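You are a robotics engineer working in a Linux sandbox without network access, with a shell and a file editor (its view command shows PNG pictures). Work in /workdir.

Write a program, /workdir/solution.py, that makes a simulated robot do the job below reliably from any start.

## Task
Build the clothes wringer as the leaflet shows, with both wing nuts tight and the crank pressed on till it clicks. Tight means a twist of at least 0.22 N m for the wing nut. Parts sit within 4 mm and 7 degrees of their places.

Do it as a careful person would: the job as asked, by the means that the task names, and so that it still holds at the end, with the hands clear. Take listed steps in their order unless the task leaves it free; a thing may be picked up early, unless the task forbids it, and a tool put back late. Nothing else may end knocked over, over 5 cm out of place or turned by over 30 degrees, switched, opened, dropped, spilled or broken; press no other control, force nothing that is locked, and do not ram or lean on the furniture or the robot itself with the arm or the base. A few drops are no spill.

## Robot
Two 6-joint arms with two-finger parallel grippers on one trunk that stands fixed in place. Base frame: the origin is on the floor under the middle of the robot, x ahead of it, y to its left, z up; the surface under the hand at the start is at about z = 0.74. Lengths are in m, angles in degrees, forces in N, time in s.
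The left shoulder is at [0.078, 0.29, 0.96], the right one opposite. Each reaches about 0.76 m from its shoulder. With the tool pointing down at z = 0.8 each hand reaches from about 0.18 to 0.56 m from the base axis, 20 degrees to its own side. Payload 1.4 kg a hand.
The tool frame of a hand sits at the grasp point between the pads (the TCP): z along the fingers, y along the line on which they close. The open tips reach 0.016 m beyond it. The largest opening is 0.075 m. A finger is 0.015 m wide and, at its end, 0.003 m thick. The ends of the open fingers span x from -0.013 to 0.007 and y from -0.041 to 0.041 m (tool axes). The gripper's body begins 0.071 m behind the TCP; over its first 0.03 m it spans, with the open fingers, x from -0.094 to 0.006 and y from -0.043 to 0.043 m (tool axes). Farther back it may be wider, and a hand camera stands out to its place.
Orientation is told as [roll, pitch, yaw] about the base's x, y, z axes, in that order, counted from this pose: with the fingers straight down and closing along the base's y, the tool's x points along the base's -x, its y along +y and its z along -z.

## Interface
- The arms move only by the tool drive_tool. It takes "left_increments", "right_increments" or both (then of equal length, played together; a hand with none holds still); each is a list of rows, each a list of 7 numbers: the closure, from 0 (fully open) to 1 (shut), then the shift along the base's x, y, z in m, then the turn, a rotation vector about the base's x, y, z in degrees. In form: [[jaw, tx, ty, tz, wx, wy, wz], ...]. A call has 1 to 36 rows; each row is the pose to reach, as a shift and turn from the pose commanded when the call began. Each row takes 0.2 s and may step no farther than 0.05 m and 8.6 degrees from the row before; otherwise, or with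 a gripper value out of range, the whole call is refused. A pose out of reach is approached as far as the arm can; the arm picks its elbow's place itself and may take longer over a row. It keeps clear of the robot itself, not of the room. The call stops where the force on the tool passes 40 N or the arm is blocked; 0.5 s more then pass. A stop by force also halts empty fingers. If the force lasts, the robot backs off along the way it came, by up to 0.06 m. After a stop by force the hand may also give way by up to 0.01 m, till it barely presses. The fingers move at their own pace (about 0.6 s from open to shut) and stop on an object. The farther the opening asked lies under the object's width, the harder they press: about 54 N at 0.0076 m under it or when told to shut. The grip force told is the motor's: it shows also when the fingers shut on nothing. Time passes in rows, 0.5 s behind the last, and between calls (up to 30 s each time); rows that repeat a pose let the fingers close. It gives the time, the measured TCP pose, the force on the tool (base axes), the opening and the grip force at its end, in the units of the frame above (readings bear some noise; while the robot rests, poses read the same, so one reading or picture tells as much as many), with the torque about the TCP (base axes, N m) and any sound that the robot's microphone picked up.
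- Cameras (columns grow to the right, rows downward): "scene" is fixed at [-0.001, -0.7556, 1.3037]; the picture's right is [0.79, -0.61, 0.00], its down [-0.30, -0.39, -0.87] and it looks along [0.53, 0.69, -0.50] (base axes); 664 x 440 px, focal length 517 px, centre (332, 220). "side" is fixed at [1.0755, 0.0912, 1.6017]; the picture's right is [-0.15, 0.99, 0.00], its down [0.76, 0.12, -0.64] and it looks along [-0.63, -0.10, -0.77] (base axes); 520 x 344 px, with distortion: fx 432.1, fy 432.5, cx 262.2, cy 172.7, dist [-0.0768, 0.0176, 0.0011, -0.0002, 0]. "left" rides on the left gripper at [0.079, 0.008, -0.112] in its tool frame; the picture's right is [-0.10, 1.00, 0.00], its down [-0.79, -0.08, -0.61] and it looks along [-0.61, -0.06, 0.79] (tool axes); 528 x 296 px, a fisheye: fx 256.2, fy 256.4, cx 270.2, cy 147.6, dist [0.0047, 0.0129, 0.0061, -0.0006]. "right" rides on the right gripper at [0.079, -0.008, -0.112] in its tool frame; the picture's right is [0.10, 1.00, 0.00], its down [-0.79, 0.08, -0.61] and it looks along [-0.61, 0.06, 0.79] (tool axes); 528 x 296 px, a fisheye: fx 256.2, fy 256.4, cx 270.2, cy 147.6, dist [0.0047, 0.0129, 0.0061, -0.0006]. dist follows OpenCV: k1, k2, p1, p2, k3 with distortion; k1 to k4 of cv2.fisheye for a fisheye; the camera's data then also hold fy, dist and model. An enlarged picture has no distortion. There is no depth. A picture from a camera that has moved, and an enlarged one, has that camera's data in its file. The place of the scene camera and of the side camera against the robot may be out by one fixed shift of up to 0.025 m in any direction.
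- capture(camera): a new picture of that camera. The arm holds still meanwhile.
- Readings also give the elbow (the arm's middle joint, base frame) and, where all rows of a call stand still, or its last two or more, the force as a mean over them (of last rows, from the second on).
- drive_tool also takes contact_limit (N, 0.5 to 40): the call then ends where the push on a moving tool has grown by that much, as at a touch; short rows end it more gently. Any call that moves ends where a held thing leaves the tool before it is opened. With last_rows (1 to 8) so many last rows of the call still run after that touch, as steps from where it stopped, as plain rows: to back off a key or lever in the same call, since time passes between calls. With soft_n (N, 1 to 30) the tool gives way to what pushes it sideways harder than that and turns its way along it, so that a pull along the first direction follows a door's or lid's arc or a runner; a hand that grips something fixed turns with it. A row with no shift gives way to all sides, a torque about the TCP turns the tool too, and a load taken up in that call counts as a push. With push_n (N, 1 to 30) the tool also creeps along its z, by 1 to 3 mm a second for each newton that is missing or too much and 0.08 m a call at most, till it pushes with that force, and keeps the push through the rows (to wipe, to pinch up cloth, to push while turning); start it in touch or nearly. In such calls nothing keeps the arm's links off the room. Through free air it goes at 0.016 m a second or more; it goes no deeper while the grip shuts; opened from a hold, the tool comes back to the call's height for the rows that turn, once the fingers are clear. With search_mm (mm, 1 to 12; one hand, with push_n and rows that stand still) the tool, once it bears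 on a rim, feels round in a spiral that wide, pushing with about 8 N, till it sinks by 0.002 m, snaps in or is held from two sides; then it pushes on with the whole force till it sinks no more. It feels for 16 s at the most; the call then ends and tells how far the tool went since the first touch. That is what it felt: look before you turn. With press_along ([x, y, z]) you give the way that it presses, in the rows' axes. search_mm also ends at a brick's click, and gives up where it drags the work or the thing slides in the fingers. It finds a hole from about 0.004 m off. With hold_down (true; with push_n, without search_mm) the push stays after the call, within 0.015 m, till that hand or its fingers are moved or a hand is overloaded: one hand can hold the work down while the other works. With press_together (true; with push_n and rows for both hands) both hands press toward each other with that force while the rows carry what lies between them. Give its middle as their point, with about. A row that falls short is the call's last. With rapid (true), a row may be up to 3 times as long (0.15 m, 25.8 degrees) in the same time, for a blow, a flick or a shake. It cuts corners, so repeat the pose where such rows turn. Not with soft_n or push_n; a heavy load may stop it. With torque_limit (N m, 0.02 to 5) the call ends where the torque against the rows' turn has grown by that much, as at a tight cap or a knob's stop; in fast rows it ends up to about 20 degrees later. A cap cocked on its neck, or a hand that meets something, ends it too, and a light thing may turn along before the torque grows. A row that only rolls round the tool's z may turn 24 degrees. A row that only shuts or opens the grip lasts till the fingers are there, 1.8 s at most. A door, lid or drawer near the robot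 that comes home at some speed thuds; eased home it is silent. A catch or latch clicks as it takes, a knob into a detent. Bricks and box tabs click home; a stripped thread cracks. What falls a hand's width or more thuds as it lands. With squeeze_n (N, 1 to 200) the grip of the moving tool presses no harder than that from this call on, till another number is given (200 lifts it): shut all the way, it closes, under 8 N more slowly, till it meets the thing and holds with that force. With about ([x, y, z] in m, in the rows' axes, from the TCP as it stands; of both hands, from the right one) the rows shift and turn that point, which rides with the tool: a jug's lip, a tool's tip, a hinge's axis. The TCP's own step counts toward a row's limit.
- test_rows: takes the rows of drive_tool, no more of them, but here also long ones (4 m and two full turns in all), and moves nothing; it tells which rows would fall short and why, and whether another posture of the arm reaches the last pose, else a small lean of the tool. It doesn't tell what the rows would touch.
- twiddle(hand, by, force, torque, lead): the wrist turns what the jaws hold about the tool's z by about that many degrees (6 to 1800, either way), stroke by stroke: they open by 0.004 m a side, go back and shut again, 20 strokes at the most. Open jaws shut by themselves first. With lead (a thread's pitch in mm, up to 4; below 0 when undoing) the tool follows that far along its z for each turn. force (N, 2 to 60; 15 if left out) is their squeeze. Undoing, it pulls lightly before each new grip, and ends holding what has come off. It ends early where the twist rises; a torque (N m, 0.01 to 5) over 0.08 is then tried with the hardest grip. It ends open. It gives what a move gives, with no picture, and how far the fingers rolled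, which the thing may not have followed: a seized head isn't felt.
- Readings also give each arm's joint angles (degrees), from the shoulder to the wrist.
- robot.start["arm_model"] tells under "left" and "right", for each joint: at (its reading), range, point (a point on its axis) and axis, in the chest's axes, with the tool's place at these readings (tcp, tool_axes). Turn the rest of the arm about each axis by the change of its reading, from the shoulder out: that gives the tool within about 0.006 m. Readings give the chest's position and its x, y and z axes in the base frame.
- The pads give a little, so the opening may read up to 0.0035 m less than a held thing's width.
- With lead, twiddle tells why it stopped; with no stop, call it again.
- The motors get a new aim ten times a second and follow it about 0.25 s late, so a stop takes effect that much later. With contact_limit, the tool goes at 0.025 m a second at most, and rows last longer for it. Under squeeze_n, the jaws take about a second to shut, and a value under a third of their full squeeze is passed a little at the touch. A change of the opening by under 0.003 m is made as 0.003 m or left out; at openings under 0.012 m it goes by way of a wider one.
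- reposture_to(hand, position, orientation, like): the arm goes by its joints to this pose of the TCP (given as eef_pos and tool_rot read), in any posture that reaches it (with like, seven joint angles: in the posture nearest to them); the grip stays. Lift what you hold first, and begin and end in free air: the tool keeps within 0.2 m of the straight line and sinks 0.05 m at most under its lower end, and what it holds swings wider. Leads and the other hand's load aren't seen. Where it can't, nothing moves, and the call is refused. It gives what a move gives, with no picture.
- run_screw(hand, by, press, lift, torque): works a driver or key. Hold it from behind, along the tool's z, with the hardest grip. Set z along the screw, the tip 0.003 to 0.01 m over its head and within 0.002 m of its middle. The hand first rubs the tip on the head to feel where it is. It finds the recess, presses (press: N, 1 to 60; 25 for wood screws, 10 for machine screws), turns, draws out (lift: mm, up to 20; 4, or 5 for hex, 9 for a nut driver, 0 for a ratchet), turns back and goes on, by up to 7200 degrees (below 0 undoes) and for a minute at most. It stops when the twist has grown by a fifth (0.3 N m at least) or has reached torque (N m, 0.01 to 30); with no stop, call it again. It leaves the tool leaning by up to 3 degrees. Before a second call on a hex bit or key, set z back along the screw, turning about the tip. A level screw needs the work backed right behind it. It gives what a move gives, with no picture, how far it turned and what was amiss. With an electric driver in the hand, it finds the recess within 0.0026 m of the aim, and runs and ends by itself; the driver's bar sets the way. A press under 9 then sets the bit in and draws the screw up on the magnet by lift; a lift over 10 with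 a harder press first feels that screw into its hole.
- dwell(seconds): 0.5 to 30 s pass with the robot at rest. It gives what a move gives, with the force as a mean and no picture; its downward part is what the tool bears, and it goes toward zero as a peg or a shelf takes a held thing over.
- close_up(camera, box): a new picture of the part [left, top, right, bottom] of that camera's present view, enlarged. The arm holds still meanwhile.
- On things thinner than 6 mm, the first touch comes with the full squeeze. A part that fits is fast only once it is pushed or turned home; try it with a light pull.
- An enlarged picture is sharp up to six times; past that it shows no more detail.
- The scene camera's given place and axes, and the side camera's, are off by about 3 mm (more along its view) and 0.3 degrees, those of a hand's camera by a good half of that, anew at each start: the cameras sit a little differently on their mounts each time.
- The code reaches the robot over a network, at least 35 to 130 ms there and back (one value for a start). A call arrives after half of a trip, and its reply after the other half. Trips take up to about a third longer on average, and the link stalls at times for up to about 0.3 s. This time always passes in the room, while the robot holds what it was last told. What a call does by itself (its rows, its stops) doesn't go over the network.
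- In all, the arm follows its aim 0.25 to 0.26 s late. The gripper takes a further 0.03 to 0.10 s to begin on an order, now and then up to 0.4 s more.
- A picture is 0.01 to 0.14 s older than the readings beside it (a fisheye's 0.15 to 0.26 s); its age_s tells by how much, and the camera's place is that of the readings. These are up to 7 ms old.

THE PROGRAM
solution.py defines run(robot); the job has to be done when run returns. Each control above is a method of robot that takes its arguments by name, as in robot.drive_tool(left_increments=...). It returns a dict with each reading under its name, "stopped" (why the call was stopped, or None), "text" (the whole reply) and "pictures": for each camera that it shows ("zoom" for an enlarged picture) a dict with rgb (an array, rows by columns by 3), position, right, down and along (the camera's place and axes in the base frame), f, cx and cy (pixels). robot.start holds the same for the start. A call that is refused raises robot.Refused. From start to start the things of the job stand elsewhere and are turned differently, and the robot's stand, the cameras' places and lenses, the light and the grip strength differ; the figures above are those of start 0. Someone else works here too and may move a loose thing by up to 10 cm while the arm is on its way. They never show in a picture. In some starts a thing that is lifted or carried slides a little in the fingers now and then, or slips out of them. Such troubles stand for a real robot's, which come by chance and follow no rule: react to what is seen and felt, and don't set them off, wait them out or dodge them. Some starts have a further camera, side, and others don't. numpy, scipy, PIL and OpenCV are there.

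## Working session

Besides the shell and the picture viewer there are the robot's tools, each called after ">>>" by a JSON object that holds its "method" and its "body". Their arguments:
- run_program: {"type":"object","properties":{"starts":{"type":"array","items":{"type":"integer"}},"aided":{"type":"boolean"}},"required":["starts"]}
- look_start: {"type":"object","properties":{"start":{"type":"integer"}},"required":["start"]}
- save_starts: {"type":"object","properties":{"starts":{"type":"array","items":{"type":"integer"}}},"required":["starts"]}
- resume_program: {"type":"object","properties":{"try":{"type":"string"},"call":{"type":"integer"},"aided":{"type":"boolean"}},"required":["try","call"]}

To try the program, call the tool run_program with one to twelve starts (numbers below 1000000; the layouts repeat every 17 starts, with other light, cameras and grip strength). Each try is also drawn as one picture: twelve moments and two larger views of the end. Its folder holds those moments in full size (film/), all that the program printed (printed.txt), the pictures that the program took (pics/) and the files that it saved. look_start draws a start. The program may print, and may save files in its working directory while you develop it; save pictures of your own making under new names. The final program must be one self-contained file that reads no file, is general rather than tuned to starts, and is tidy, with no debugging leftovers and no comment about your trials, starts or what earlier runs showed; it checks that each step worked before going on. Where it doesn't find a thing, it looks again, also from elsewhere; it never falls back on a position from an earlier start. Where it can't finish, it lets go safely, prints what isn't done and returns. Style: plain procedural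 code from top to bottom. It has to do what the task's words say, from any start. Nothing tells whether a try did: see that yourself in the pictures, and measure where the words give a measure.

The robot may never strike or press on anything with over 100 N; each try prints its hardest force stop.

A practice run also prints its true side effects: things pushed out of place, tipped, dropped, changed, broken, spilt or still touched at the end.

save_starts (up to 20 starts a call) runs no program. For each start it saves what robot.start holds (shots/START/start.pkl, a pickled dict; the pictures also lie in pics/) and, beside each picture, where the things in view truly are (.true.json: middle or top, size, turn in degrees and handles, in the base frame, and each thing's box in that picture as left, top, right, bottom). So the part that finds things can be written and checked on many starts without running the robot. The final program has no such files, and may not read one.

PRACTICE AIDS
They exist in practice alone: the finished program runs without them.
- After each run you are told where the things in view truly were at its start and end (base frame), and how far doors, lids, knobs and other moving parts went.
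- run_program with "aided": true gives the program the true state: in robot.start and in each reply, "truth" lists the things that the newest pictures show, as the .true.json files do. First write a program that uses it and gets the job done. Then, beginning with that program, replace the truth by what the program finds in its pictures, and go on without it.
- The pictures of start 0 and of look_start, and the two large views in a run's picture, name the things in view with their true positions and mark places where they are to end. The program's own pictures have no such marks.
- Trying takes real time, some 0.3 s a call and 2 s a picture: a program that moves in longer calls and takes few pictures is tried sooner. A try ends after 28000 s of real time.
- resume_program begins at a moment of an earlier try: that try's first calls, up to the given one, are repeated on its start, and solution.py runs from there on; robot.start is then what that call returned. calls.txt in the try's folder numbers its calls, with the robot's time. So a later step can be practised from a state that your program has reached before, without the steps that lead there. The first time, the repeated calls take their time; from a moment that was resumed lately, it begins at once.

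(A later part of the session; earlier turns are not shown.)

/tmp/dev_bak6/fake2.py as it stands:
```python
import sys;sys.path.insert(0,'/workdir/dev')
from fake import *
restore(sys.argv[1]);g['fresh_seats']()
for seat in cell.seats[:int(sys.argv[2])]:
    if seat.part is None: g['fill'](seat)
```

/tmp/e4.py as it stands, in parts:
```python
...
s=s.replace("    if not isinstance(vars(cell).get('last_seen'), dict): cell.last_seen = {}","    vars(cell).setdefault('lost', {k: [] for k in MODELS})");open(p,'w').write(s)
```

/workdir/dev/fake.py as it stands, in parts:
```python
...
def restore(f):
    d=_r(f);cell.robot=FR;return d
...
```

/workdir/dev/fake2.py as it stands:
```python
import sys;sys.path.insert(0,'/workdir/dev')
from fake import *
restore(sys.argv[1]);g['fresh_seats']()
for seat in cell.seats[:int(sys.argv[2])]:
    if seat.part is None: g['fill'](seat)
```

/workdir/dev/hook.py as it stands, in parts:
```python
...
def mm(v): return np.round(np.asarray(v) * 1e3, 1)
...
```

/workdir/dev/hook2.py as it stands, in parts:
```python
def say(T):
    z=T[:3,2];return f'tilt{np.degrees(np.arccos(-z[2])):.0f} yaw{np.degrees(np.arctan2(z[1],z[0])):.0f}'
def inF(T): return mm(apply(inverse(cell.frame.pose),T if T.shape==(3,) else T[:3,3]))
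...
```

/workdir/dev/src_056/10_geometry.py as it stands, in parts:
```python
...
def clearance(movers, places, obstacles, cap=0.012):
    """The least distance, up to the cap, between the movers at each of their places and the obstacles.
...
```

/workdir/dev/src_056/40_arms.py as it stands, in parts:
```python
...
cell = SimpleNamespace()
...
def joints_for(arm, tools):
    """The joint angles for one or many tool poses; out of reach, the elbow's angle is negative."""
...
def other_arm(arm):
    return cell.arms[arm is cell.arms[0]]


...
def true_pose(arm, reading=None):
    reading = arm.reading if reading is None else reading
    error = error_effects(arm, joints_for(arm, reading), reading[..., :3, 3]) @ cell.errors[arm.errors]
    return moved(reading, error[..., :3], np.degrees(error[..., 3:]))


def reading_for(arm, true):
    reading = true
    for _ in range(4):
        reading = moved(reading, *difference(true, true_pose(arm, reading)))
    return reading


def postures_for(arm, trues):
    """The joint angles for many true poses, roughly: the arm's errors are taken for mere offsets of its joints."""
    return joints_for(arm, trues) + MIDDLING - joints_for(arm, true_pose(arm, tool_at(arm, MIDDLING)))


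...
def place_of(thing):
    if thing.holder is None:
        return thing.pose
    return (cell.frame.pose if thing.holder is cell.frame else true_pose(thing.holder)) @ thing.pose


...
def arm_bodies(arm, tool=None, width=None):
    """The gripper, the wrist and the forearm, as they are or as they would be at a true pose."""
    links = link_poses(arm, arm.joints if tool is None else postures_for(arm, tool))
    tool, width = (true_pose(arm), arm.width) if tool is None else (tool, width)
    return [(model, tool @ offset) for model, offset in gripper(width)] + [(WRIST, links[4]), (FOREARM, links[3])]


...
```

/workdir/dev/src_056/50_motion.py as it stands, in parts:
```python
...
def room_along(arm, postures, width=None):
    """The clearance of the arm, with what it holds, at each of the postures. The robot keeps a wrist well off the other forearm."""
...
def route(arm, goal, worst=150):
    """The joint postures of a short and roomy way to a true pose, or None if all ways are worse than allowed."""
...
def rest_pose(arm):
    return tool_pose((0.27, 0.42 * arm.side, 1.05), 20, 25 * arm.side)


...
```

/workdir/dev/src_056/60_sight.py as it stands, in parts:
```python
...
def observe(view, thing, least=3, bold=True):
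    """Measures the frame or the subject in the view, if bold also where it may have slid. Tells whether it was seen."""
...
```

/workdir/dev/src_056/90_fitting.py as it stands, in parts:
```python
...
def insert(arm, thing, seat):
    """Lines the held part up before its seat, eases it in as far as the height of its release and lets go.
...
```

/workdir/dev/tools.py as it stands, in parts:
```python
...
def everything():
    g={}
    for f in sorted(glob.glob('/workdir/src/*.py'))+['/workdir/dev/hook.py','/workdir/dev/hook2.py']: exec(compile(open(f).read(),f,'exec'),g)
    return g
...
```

```bash
cd /workdir; cat > dev/u5.py <<'E'
import sys;sys.path.insert(0,'/workdir/dev')
from tools import *
g0=everything();R='/workdir/runs/056_start110/st/'
views=[g0['restore'](R+'%04d.pkl'%n)['views'][0] for n in (957,959)];cell=g0['cell']
for v in views: v.arm=cell.arms[0];g0['update_view'](v)
g0['find_large_parts']([(g0['on_level'](views[0],(264,264),cell.table+.02),views)],g0['LARGE_PARTS'],0.17,True)
g0['dump'](dict(cell=vars(cell)),'/tmp/edge.pkl')
E
python3 dev/u5.py; python3 dev/fake2.py /tmp/edge.pkl 16 | grep -v -E " M | settle|took|ended|sits|push" | cut -c1-150; cat dev/x9.py; sed -n 950,958p runs/056_start110/calls.txt | cut -c1-120
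```

```text
[0 0s] TAKE l feed board [-63.8 342.7  35.6] w10 tilt20 yaw4 [10.  0.  5.]
[10 11s] PASS [ 391.9  103.1 1006.6] [ 23.51  40.73 -56.77] tilt48 yaw-33
[12 16s] TAKE r feed board [-160.5   -9.2  270.2] w10 tilt83 yaw23 [  17. -131.    5.]
[25 36s] INSERT r feed board [56.5  0.  97. ] h9 tilt90 yaw80
[30 48s]  post l True [-137.4  332.3  210.7]
[34 53s]  post l True [ 55.2 313.6 196.2]
[38 57s]  post l True [-134.9  328.4  210. ]
[53 70s] == feed board cpu 32
[54 73s] TAKE r feed board [ -69.1 -435.9   21.9] w46 tilt30 yaw-2 [  0. -30.   7.]
[64 89s] PASS [310.6 101.8 886.6] [ 57.99 -15.54 140.  ] tilt52 yaw111
[66 94s] TAKE l feed board [-238.5  -10.7  150.6] w10 tilt48 yaw-3 [10. 40.  5.]
[79 117s] INSERT l feed board [-56.5   0.   97. ] h1 tilt90 yaw20
[83 125s]  post r True [-180.6 -219.9  429.4]
[87 128s]  post r True [-225.  -292.3  324.3]
[91 133s]  post r True [-181.7  -75.8  492.9]
[105 146s] == feed board cpu 56
def experiment(robot):
    set_up(robot); cell.seats = leaflet_seats()
    _wrap('find_small_parts', lambda views, *a, **k: dump(dict(cell=vars(cell), views=views), f'st/small{DEV.calls:04d}.pkl'))
    find_frame(); survey()
950 1810.9 s drive_tool
951 1811.9 s drive_tool
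952 1812.9 s drive_tool
953 1813.9 s drive_tool
954 1816.5 s drive_tool
955 1816.6 s close_up
956 1820.1 s drive_tool
957 1820.2 s close_up
958 1824.1 s drive_tool
```

```bash
cd /workdir; grep -E "TOUCH|push|crank:|SOUND|sits|ended" runs/056_start103/out.txt | tail -62 | cut -c1-140; for s in 99 100 106 112 113 114 115 118 122; do echo $s; grep -E "TOUCH r|push r" runs/056_start$s/out.txt | cut -c1-120 | sed -n '1p;$p'; done
```

```text
[187 322s]  sits True [[0.0, 0.4, 0.2], [1.8, 0.4, -0.3]]
[187 322s]  ended at [ 0.9  0.4 89.2] [  0.33 -59.77   0.31]
[223 377s]  sits True [[0.4, -0.1, -0.8]]
[223 377s]  ended at [  0.4 125.9  89.2] [0.09 0.04 0.17]
[259 430s]  sits True [[0.7, 0.5, -0.7]]
[259 430s]  ended at [   0.7 -125.5   89.3] [-0.04 -0.2  -0.08]
[299 489s]  sits True [[-1.8, -1.6, 0.3], [2.9, -1.6, -0.6]]
[299 489s]  ended at [  0.5  -1.6 134. ] [  0.59 -44.68   0.94]
[331 538s]  sits True [[0.3, 0.4, -0.1]]
[331 538s]  ended at [  0.3 126.4 134.9] [-0.06 -0.05 -0.46]
[379 609s]  sits True [[0.6, 0.4, -0.3]]
[379 609s]  ended at [   0.6 -125.6  134.7] [-0.02 -0.22  1.01]
[408 669s]  sits True [[-0.5, -0.4, -0.3]]
[408 669s]  ended at [ -0.5 125.6 152.7] [  0.09   1.47 134.96]
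[436 731s]  sits True [[-0.6, 0.8, -0.2]]
[436 731s]  ended at [  -0.6 -125.2  152.8] [  0.09   1.19 -29.99]
[492 839s]  sits True [[-0.8, 0.3, -0.3], [0.9, 0.6, -0.6]]
[492 839s]  ended at [  0.    0.5 184.6] [   0.15    0.14 -179.61]
[534 910s]  sits True [[0.2, -0.4, 5.9]]
[534 910s]  ended at [-20.5 125.6 203.9] [  0.34  -0.02 119.14]
[734 1316s]  sits True [[0.1, 0.3, 4.1]]
[734 1316s]  ended at [  20.8 -125.7  202.1] [ -0.09  -0.23 -19.92]
[944 1751s]  sits True [[0.5, 1.5, 0.3], [-0.9, 1.5, -0.5]]
[944 1751s]  ended at [56.3  1.5 96.9] [ 0.17  0.36 -0.32]
[1004 1850s]  sits True [[0.2, -0.4, 1.3], [-0.2, -0.4, 0.4]]
[1004 1850s]  ended at [-56.5  -0.4  97.9] [ -0.17  -0.33 179.91]
[1086 2000s]  sits True [[-1.9, -5.3, -0.8]]
[1086 2000s]  ended at [  -0.2 -173.3   88. ] [1.38 0.39 1.23]
[1097 2021s] TOUCH l tilt80 yaw-75 [ -1.8 135.6  47.9]
[1106 2039s] TOUCH r tilt70 yaw80 [   1.7 -179.6   87. ]
[1107 2041s]   push l 6.0 [ -2.9 133.3  47.3] [0.1 6.1 1.3]
[1108 2042s]   push l 12.0 [ -3.1 130.9  47.7] [ 0.6 11.  -0.6]
[1109 2044s]   push r 3.0 [   0.8 -176.    87.4] [ 1.3 -3.1 -0.6]
[1110 2045s]   push r 6.0 [  -0.7 -174.7   88. ] [ 1.6 -7.  -1.9]
[1111 2046s]   push r 9.0 [  -1.5 -173.5   88.5] [-1.5 -8.  -0.5]
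[1112 2048s]   push r 12.0 [  -1.3 -172.4   89.3] [ -0.1 -10.2  -1.3]
[1113 2049s]   push r 15.0 [   0.8 -168.   102.2] [ -1.3 -10.3   1. ]
[1113 2049s]   push r 18.0 [   0.8 -168.   102.2] [ -1.3 -10.3   1. ]
crank: the crank did not click
[1126 2078s]  sits True [[-1.2, -7.9, 0.4]]
[1134 2092s] TOUCH l tilt75 yaw-75 [ -0.2 135.2  50. ]
[1146 2112s] TOUCH r tilt70 yaw85 [   2.2 -177.9   90.1]
[1147 2113s]   push l 6.0 [ -0.6 132.9  49.7] [-0.3  6.2  1.4]
[1148 2115s]   push l 12.0 [ -1.  130.7  50.1] [ 1.3 11.9  1.6]
[1149 2116s]   push r 3.0 [   1.9 -175.2   92.3] [-0.1 -2.9 -0.8]
[1150 2118s]   push r 6.0 [   2.4 -174.1   92. ] [ 1.2 -5.1 -1.2]
[1151 2119s]   push r 9.0 [   2.3 -173.    93. ] [ 0.  -7.5  0.4]
[1152 2120s]   push r 12.0 [   4.8 -169.2  102.8] [-0.7 -7.9  3. ]
[1152 2120s]   push r 15.0 [   4.8 -169.2  102.8] [-0.7 -7.9  3. ]
crank: the crank did not click
[1165 2152s]  sits True [[-1.1, -7.8, 0.3]]
[1173 2166s] TOUCH l tilt75 yaw-75 [ -1.6 135.3  48.4]
[1184 2185s] TOUCH r tilt70 yaw80 [   2.6 -178.6   88.2]
[1185 2186s]   push l 6.0 [ -2.  133.1  47.9] [1.7 4.9 0.7]
[1186 2188s]   push l 12.0 [ -2.6 130.8  48.2] [ 0.8 11.4  0.6]
[1187 2189s]   push r 3.0 [   2.6 -176.    88.6] [ 2.6 -4.3 -1.3]
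[1188 2190s]   push r 6.0 [   2.7 -174.9   89.2] [ 1.1 -6.  -1.5]
[1189 2192s]   push r 9.0 [   2.9 -173.4   90. ] [ 2.4 -8.1  0.2]
[1190 2193s]   push r 12.0 [   2.  -172.2   90.6] [  1.1 -10.7  -1.6]
[1191 2195s]   push r 15.0 [   1.5 -170.9   90.2] [  1.4 -13.7  -1.1]
[1192 2196s] SOUND heard: snap
[1192 2196s]   push r 18.0 [   0.8 -168.7   93.1] [ -1.4 -13.9   0.4]
99
[1023 1979s] TOUCH r tilt80 yaw76 [  -1.2 -179.1   83.2]
[1031 1990s]   push r 18.0 [  -4.9 -172.1   84.1] [ -1.7 -17.6   0.4]
100
[1243 2381s] TOUCH r tilt60 yaw75 [  -0.2 -179.5   88.7]
[1250 2391s]   push r 15.0 [  -1.3 -172.9   89.2] [  1.7 -15.7  -1.1]
106
[1111 2110s] TOUCH r tilt70 yaw75 [   0.8 -182.    87.3]
[1118 2120s]   push r 15.0 [   1.2 -169.6   99.5] [ -1.2 -10.7  -0.1]
112
[1151 2165s] TOUCH r tilt70 yaw91 [   0.3 -179.2   86.6]
[1158 2175s]   push r 15.0 [  -1.6 -172.1   91.1] [ -0.7 -13.8  -0.4]
113
[1183 2356s] TOUCH r tilt70 yaw78 [  -0.5 -180.1   87.4]
[1190 2367s]   push r 15.0 [  -3.2 -171.6   90.3] [  1.5 -13.9  -0.5]
114
[1133 2160s] TOUCH r tilt70 yaw83 [   1.  -180.1   86.8]
[1141 2171s]   push r 18.0 [   2.5 -167.2   92.3] [ -1.5 -12.8  -0.1]
115
[1060 2035s] TOUCH r tilt70 yaw86 [  -1.7 -179.8   87.5]
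[1068 2046s]   push r 18.0 [  -1.8 -171.1   87.9] [  0.6 -16.7  -1.8]
118
[1098 2155s] TOUCH r tilt80 yaw75 [  -4.3 -179.1   85.5]
[1105 2166s]   push r 15.0 [  -6.7 -169.7   86.1] [ -3.2 -12.7   2.1]
122
[1170 2241s] TOUCH r tilt65 yaw79 [  -1.3 -178.7   88.9]
[1177 2251s]   push r 15.0 [  -4.  -168.7   92.7] [ -1.5 -11.8  -0.1]
```

```bash
cd /workdir; grep -B12 -A8 "Singular" runs/056_start118/out.txt | cut -c1-170; grep -B8 -A8 "no clear way" runs/056_start114/out.txt runs/056_start115/out.txt -h | cut -c1-170; ls runs/056_start11[45]/st | grep noway
```

```text
[76 170s]  fit r drip pan 0.60 n175 x276 e-61 BOLD [11.1 -5.2  5.4] [0.3 0.3 1.8]
[77 170s]  fit l frame 0.69 n107 x1 e29 [-0.2 -0.3  0.3] [-0.2  0.2  0.2]
[77 170s]  fit l drip pan 0.78 n135 x4 e47 [ 0.9  1.  -0.6] [-0.   0.3  0.2]
[77 170s]  M rl   L9 [-7.3 -0.7 44. ] [ -0.3 -29.9   0.1] v [0.3 0.4 0.3]  F [-2. -1. -1.]
[79 174s]  fit r frame 0.85 n32 x4 e12 [ 0.7  0.5 -1. ] [ 0.7  0.  -0.9]
[79 174s]  fit r drip pan 0.55 n57 x4 e6 [ 1.4 -0.   1.2] [-0.2 -0.  -0.2]
[79 174s]  fit r drip pan 0.55 n192 x26 e16 BOLD [ 10.    9.3 -21.4] [4.8 2.1 2.5]
[80 174s]  fit l frame 0.69 n108 x1 e29 [-0.2 -0.2  0.4] [-0.2  0.1  0.2]
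[80 174s]  fit l drip pan 0.80 n135 x2 e50 [ 0.7  0.4 -0.4] [0.  0.3 0.1]
[80 174s]  M rl   L1 [-7.3  0.8 42.9] [ -0.2 -30.1   0.2] v [0.3 0.4 0.3]  F [-2. -3. -0.]
[80 174s]  RUB 2.0
[84 189s]  fit r frame 0.79 n27 x8 e7 [ 2.5  0.1 -0.2] [ 0.1 -0.  -0.9]
drip pan: Singular matrix
[84 189s] RECOVER
[87 192s]  fit r drip pan 0.76 n94 x0 e32 [-9.9  0.7 -5.4] [-0.6  0.5  0.4]
[89 194s]  fit l frame 0.64 n83 x1 e18 [ 2.3 -1.6 -0.1] [0.1 0.2 0.3]
[89 194s] INSERT r drip pan [ 0.   0.  12.5] h1 tilt58 yaw69
[92 200s]  fit r drip pan 0.63 n104 x10 e19 [4.8 1.9 2. ] [ 0.1 -0.8  0.6]
[93 200s]  fit r frame 0.74 n45 x5 e13 [1.  0.1 0.5] [ 0.2 -0.2 -1. ]
[93 200s]  fit r drip pan 0.53 n62 x9 e4 [-2.7 -0.2 -1.5] [-0.8 -0.5  1.1]
[93 200s]  fit r drip pan 0.50 n175 x13 e9 BOLD [  9.5  -8.6 -16.3] [ 1.2  0.3 -0.2]
[1017 1904s]  fit l frame 0.73 n149 x1 e45 [-0.3  0.4 -0.6] [ 0.   0.  -0.4]
[1017 1904s]  fit l feed board 0.83 n234 x17 e91 [-0.  -0.9 -0.4] [-0.1 -1.7  0.1]
[1017 1904s]  M rl   L0 [-56.4   0.4  96.4] [-0.3  0.9 -0.3] v [0.7 0.7]  F 
[1017 1904s]  sits True [[0.9, 0.4, -1.2], [-0.6, 0.4, 0.1]]
[1017 1904s]  ended at [-56.4   0.4  96.4] [-0.3   0.93 -0.35]
[1017 1904s] == CK feed board wall 4576 cpu 632
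[1017 1904s] FIND_SHAFT
[1018 1909s] TAKE r crank [-180.1 -236.5   22.8] w6 tilt10 yaw86 [  0.   -2.8 -22. ]
crank: no clear way for the right arm
[1019 1940s] RECOVER
[1025 1954s]  fit l frame 0.72 n47 x1 e14 [ 1.   1.1 -0.8] [-0.1 -0.1  0.2]
[1025 1954s] FIND_SHAFT
[1030 1970s]  fit r frame 0.70 n209 x2 e57 [-0.9  0.1  1.8] [ 0.7  0.4 -0.1]
[1030 1970s]  fit r grey roller 0.78 n68 x1 e24 [ 1.3 -0.9 -1. ] [ 0.1  0.  -0.1]
[1033 1976s]  fit r frame 0.77 n154 x1 e54 [ 1.2  0.  -0.5] [ 0.2  0.2 -0. ]
[1033 1976s]  fit r grey roller 0.70 n68 x0 e19 [0.4 0.3 0.1] [-0.1  0.   0. ]
[1033 1976s] TAKE r crank [-180.2 -236.5   22.7] w6 tilt20 yaw-91 [  0.   -2.8 -22. ]
--
[973 1822s]  fit l feed board 0.85 n148 x5 e61 [ 0.5  0.2 -0.8] [ 0.1 -0.3 -0.7]
[974 1822s]  fit l frame 0.67 n146 x1 e37 [0.4 0.4 0.5] [ 0.1  0.1 -0.4]
[974 1822s]  fit l feed board 0.87 n238 x11 e104 [-1.7 -2.7 -0.4] [ 0.1 -0.3 -0.4]
[974 1822s]  M rl   L0 [-56.3   0.4  97.4] [-0.1 -0.2  0.1] v [0.4 0.5]  F 
[974 1822s]  sits True [[-0.1, 0.4, 0.3], [0.5, 0.4, 0.6]]
[974 1822s]  ended at [-56.3   0.4  97.4] [   0.38   -0.11 -179.87]
[974 1822s] == CK feed board wall 4374 cpu 614
[974 1822s] FIND_SHAFT
crank: no clear way for the right arm
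[975 1828s] RECOVER
[981 1867s]  fit l frame 0.64 n45 x10 e7 [ 3.1 -0.6  5.4] [-0.   0.1 -0.1]
[981 1867s]  fit l frame 0.61 n55 x6 e8 [-3.7  0.6  6.2] [-0.   0.1 -1.1]
[981 1867s] FIND_SHAFT
[984 1911s] TAKE l crank [-181.6 -237.1   20.9] w6 tilt41 yaw-83 [  0.   -2.8 -30. ]
[988 1919s]  fit l crank 0.64 n132 x3 e28 [ 1.5  2.9 -3.5] [-0.8  0.4  0.3]
[990 1921s]  fit l crank 0.59 n183 x8 e28 [ 0.1 -1.4 -1.7] [-0.5  0.9  0.6]
[990 1921s]  fit l crank 0.72 n193 x1 e57 BOLD [-0.9  0.3  0.1] [ 1.2  6.  -0.5]
noway1019.pkl
noway0975.pkl
```

```bash
cd /workdir; cat > dev/u6.py <<'E'
import sys;sys.path.insert(0,'/workdir/dev')
from tools import *
g=everything();globals().update(g)
d=restore('/workdir/runs/056_start118/st/0084.pkl');v=d['views'][0]
try:
    print(observe(v,cell.frame,6)); print(observe(v,cell.subject))
except Exception: traceback.print_exc()
for f in ('114/st/noway1019','115/st/noway0975'):
    d=restore('/workdir/runs/056_start%s.pkl'%f);arm=d['arm'];print(f,arm.name,say(d['goal']),inF(d['goal']),postures_for(arm,d['goal']))
    for a in cell.arms:
        print(' ',a.name,say(true_pose(a)),inF(true_pose(a)),mm(true_pose(a)[:3,3]),a.joints,'room',mm(room_along(a,[a.joints])),'w',a.width)
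        names=['f1','f2','hand','cam','wrist','fore']
        for n,b in zip(names,arm_bodies(a)):
            for k,o in [(t.kind,(t.model,place_of(t))) for t in cell.things]+[('fix%d'%i,o) for i,o in enumerate(cell.fixtures)]+list(zip(names,arm_bodies(other_arm(a)))):
                c=clearance([b],np.eye(4)[None],[o],0.04)[0]
                if c<0.03: print('     ',n,k,mm(c))
    print(' goal room',mm(room_along(arm,[joints_for(arm,reading_for(arm,d['goal']))])), 'to rest',[route(a,rest_pose(a),1500) is not None for a in cell.arms])
E
python3 dev/u6.py
```

```text
True
114/st/noway1019 right tilt10 yaw86 [-162.  -245.9   98.6] [  6.89   7.94 113.89  54.03   9.04 -83.71]
  left tilt20 yaw26 [-246.4  463.   309.3] [ 269.2  418.2 1049.5] [ 29.57 -13.42  86.63  89.34   0.14   3.7 ] room [25.] w 0.0683
  right tilt90 yaw-13 [-64.7  57.8 104.4] [438.6   7.9 844.4] [ 62.56  59.26  89.29 -50.04 -74.36 -75.89] room [7.7] w 0.0325
      f1 frame 12.9
      f1 grey roller 25.5
      f1 feed board 7.7
      f2 frame 25.8
      f2 grey roller 26.5
      f2 cream roller 26.2
      f2 feed board 14.1
      wrist fix0 11.6
      fore fix0 12.4
 goal room [25.] to rest [True, False]
115/st/noway0975 right tilt20 yaw-25 [-241.1 -382.1  309.7] [-31.15 -13.36  86.3   87.71   2.84  -5.67]
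  left tilt20 yaw26 [-222.6  457.9  310.4] [ 270.2  420.2 1050.7] [ 28.36 -12.    84.94  86.06  -1.11   5.75] room [25.] w 0.0681
  right tilt87 yaw-19 [-73.9  94.  102.9] [426.7  59.7 843.1] [ 61.28  55.31  97.61 -38.8  -79.43 114.37] room [3.4] w 0.0324
      f1 frame 21.7
      f1 grey roller 29.0
      f1 cream roller 26.1
      f1 feed board 10.7
      f2 frame 10.8
      f2 grey roller 29.0
      f2 feed board 10.0
      wrist fix0 3.4
      fore fix0 20.7
 goal room [25.] to rest [True, False]Traceback (most recent call last):
  File "/workdir/dev/u6.py", line 6, in <module>
    print(observe(v,cell.frame,6)); print(observe(v,cell.subject))
                                          ~~~~~~~^^^^^^^^^^^^^^^^
  File "/workdir/src/60_sight.py", line 125, in observe
    fit = fit_in(view, thing, cell.doubt)
  File "/workdir/src/60_sight.py", line 96, in fit_in
    fit = register(view, (thing.model, place), pivot, 2 * expected + spread_of(0.7 * MM, 0.3), screens)
  File "/workdir/src/30_vision.py", line 205, in register
    fit = refine([view], [(model, guess @ place)], apply(guess, pivot), slack, (5 * shrink, 3 * shrink, 4, 3), screens)
  File "/workdir/src/30_vision.py", line 112, in refine
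    step += np.linalg.solve(information, slopes.T @ (trust * miss) - belief @ (total + step))
            ~~~~~~~~~~~~~~~^^^^^^^^^^^^^^^^^^^^^^^^^^^^^^^^^^^^^^^^^^^^^^^^^^^^^^^^^^^^^^^^^^
    r = gufunc(a, b, signature=signature)
    raise LinAlgError("Singular matrix")
numpy.linalg.LinAlgError: Singular matrix
```

```bash
cd /workdir; ls; ls dev | head -100; du -sh /workdir; wc -l src/*.py
```

```text
ck
dev
keep
pics
runs
shots
solution.py
src
start0
v
arm_err.py
arm_fit.py
armerr.pkl
build.py
cal_big.py
cal_board.py
cal_frame.py
cal_frame2.py
cal_pan.py
cal_small.py
cal_spring.py
cal_spring2.py
dims.py
dims2.py
dry.sh
e1.py
e2.py
e3.py
e4.py
e5.py
ex.py
fake.py
fake2.py
fing.py
fing2.py
fk.py
frameP.pkl
hook.py
hook2.py
ins.py
kin.py
kin_.py
lg.sh
ov.py
play.py
prune.py
se.py
sheet.py
sl.py
src_046
src_048
src_049
src_051
src_053
src_056
src_pre047
ss.py
st.py
stat.py
sub.py
sv.py
t1.py
t10.py
t11.py
t12.py
t13.py
t14.py
t15.py
t16.py
t17.py
t18.py
t19.py
t2.py
t20.py
t21.py
t22.py
t23.py
t24.py
t25.py
t3.py
t4.py
t5.py
t6.py
t7.py
t8.py
t9.py
tools.py
tri.py
u1.py
u2.py
u3.py
u4.py
u5.py
u6.py
x1.py
x10.py
x11.py
x2.py
x3.py
x4.py
x5.py
x6.py
x7.py
x8.py
x9.py
2.9G	/workdir
   203 src/10_geometry.py
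   156 src/20_models.py
   208 src/30_vision.py
   205 src/40_arms.py
   274 src/50_motion.py
   185 src/60_sight.py
   270 src/65_search.py
   140 src/70_survey.py
   311 src/75_grips.py
    47 src/80_seats.py
   301 src/85_handling.py
   115 src/88_nuts.py
    91 src/89_crank.py
   289 src/90_fitting.py
   100 src/95_job.py
  2895 total
```

```bash
cd /workdir; cat src/89_crank.py src/95_job.py; cat dev/build.py
```

```text
# ---------------------------------------------------------------- pressing the crank on
# The right hand's shut fingertips push on the crank's hub while the left hand's hold the frame against them.

HUB_BACK = np.array([0, -5.7, -2]) * MM
CHEEK = np.array([0, 134.7, 50]) * MM


def find_shaft(seat):
    """Moves the crank's seat onto the grey roller's axis, which has some play in the frame."""
    arm, roller = cell.arms[1], next(thing for thing in cell.things if thing.kind == 'grey roller')
    park(other_arm(arm))
    roller.pose = pose(89.2 * MM * Z)
    take_up(roller, np.array([1.5, 2.5, 0.7]) * MM, (0.2, 0.01, 0.5))
    tip = in_frame(0, -0.155, 0.09)
    for leans, bearings in (((30, 40, 20), (260, 240, 220)), ((70, 60, 50), (220, 200, 240))):
        if look_from(arm, tip, 0.2, directions(leans, bearings)):
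            view = snap(arm, tip, 0.06)
            observe(view, cell.frame, 6)
            observe(view, roller)
    seat.place[[0, 2], 3] = apply(roller.pose, -0.168 * Y)[[0, 2]]
    cell.sounds = ''


def push_pose(arm, point, force):
    """The tool pose, as nearly in line with the force as reach and room allow, with which to push on a point."""
    tools = np.array([tool_pose(point, tilt, yaw_of(cell.frame.pose) - arm.side * yaw, roll) @ pose(-FINGERTIPS)
                      for tilt in range(40, 91, 5) for yaw in range(30, 101, 5) for roll in range(-180, 180, 15)])
    joints = postures_for(arm, tools)
    room = np.minimum.reduce([leeway(joints), leeway(joints + yielding(arm, joints, point, force)),
                              leeway(postures_for(arm, shifted(tools, -0.03 * unit(force))))])
    merits = 40 * tools[:, :3, 2] @ unit(force) - 30 / room.clip(0.1)
    for index in np.argsort(-merits)[:(room > 3).sum()]:
        if room_along(arm, postures_for(arm, shifted(tools[[index]], -0.015 * unit(force))), 0)[0] > 0.009:
            return tools[index]
    raise RuntimeError(f'the {arm.name} hand has no room to push')


def touch(arm, thing, spot, force, give=0.0):
    """Sets the shut fingertips on a spot of the frame or the subject, ready to push with up to that force.

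    They go on by as much as the thing will give without force. Returns the point at which they are aimed.
    """
    def tool(away):
        return pose(apply(place_of(thing), spot) - away * unit(force), rotation) @ pose(-FINGERTIPS)

    set_jaws(arm, 0)
    rotation = push_pose(arm, apply(place_of(thing), spot), force)[:3, :3]
    travel(arm, tool(0.025))
    for away in (0.012, 0.007, 0.007, 0.007):
        view = snap(arm, apply(place_of(thing), spot), 0.07)
        seen = observe(view, cell.frame, 6)
        if not (seen if thing is cell.frame else observe(view, thing)):
            raise RuntimeError(f'the {thing.kind} is not seen before the fingertips')
        if gap(true_pose(arm), tool(0.007))[0] < 2 * MM:
            break
        settle(arm, tool(away), unit(force), 0.006)
    work(arm, [tool(0), tool(-give)], 0.004)
    return apply(tool(-give), FINGERTIPS)


def push(arm, point, force):
    """Pushes on a point with the fingertips, and leads them back if they wander. Tells whether they may push on."""
    stray = np.cross(unit(force), np.cross(apply(true_pose(arm), FINGERTIPS) - point, unit(force)))
    if np.linalg.norm(stray) > 0.012:
        return False
    arm.thrusts = [(FINGERTIPS, force)]
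    stopped = drive(arm, [shifted(arm.command, stray.clip(-2 * MM, 2 * MM) - stray)] * 3, 0.008)
    return not stopped and np.linalg.norm(arm.force) < 33


def clicked():
    return 'snap' in cell.sounds or 'click' in cell.sounds


def press_crank(seat):
    left, right = cell.arms
    way = cell.frame.pose[:3, 1]
    if not clicked():
        cheek = touch(left, cell.frame, CHEEK, -16 * way)
        take_up(seat.part, 1.5 * MM, 3)
        hub = touch(right, seat.part, HUB_BACK, 30 * way, max(level_of(seat.part, seat) - 2 * MM, 0))
        for arm, point, force in [(left, cheek, -6), (left, cheek, -12)] + [(right, hub, force) for force in range(3, 34, 3)]:
            if not push(arm, point, force * way) or clicked():
                break
        for arm in (right, left):
            relax(arm)
            glide(arm, shifted(true_pose(arm), 0.03 * arm.side * way), pace=0.008)
    if not clicked():
        raise RuntimeError('the crank did not click')


# ---------------------------------------------------------------- the job

MOST_TROUBLES = 11
MOST_STEPS = 40


def held_things():
    return [thing for arm in cell.arms for thing in held_by(arm)]


def look_for(seat):
    """Searches the table for a missing part. If it isn't there, it may be in its seat after all, which is checked next."""
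    search(seat.kind)
    if lacking(seat.kind):
        seat.part, seat.troubles = make_thing(seat.kind, seat.goal, cell.frame), seat.troubles + 3
        cell.things.append(seat.part)
        raise RuntimeError(f'a {seat.kind} is missing')


def advance(seat):
    """Takes the next step toward filling a seat."""
    if seat.part is not None:
        if seat.kind == 'wing nut':
            tighten(seat)
        if seat.kind == 'crank':
            press_crank(seat)
        seat.done = True
    elif held_things():
        carry_on(held_things()[0], seat)
    elif lacking(seat.kind):
        look_for(seat)
    else:
        if seat.kind == 'crank':
            find_shaft(seat)
        loose = [thing for thing in held_by(None) if thing.kind == seat.kind]
        on_frame = [thing for thing in loose if middle_of(thing)[2] > cell.table + 0.06]
        pick_up(*choose_pick(on_frame or loose, seat))


def recover(seat):
    """After a trouble, finds out how things stand. A part that keeps giving trouble is laid down, to be taken anew."""
    for arm in cell.arms:
        relax(arm)
        for thing in held_by(arm):
            check_hold(arm, thing)
            if seat.troubles % 3 == 0:
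                put_away(arm, thing)
            else:
                pull_free(arm, thing)
        if not held_by(arm) and finger_room(arm) < 0.01 and seat.troubles % 4:
            let_go(arm, arm.width)
    regain_frame()
    if seat.part is not None:
        check_seat(seat, [])


def fill(seat):
    """Fills a seat step by step, and goes on from where things are if a step goes wrong."""
    step = advance
    for arm in cell.arms:
        arm.tried = []
    for _ in range(MOST_STEPS):
        try:
            step(seat)
            step = advance
        except cell.mishaps as trouble:
            print(f'{seat.kind}: {trouble}')
            seat.troubles, step = seat.troubles + 1, recover
        if seat.done or seat.troubles > MOST_TROUBLES:
            break
    if not seat.done:
        raise RuntimeError(f'the {seat.kind} could not be fitted')


def clear_hand(arm):
    relax(arm)
    for thing in held_by(arm):
        put_away(arm, thing)
    park(arm)


def run(robot):
    set_up(robot)
    cell.seats = leaflet_seats()
    try:
        find_frame()
        survey()
        for seat in cell.seats:
            fill(seat)
    except cell.mishaps as trouble:
        print(f'Giving up: {trouble}')
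    for arm in cell.arms:
        try:
            clear_hand(arm)
        except cell.mishaps as trouble:
            print(f'The {arm.name} hand is not clear: {trouble}')
    undone = [seat.kind for seat in cell.seats if not seat.done]
    print('Not done: ' + ', '.join(undone) if undone else 'The wringer is built.')
import sys,glob
# usage: build.py final | [experiment.py] [resume-checkpoint]
src=''.join(open(f).read() for f in sorted(glob.glob('/workdir/src/*.py')))
args=sys.argv[1:]
if args!=['final']:
    src+=open('/workdir/dev/hook.py').read()+open('/workdir/dev/hook2.py').read()
    ck=[a for a in args if ':' in a];R=None
    if ck:
        run,n=ck[0].split(':');R=glob.glob('/workdir/runs/%s*/st/*%04d.pkl'%(run,int(n)));R=sorted(R)[-1];print(R)
    src+=f'RESUME={R!r}\n'
    for a in args:
        if a.endswith('.py'): src+=open('/workdir/dev/'+a).read()
compile(src,'solution.py','exec');open('/workdir/solution.py','w').write(src)
```

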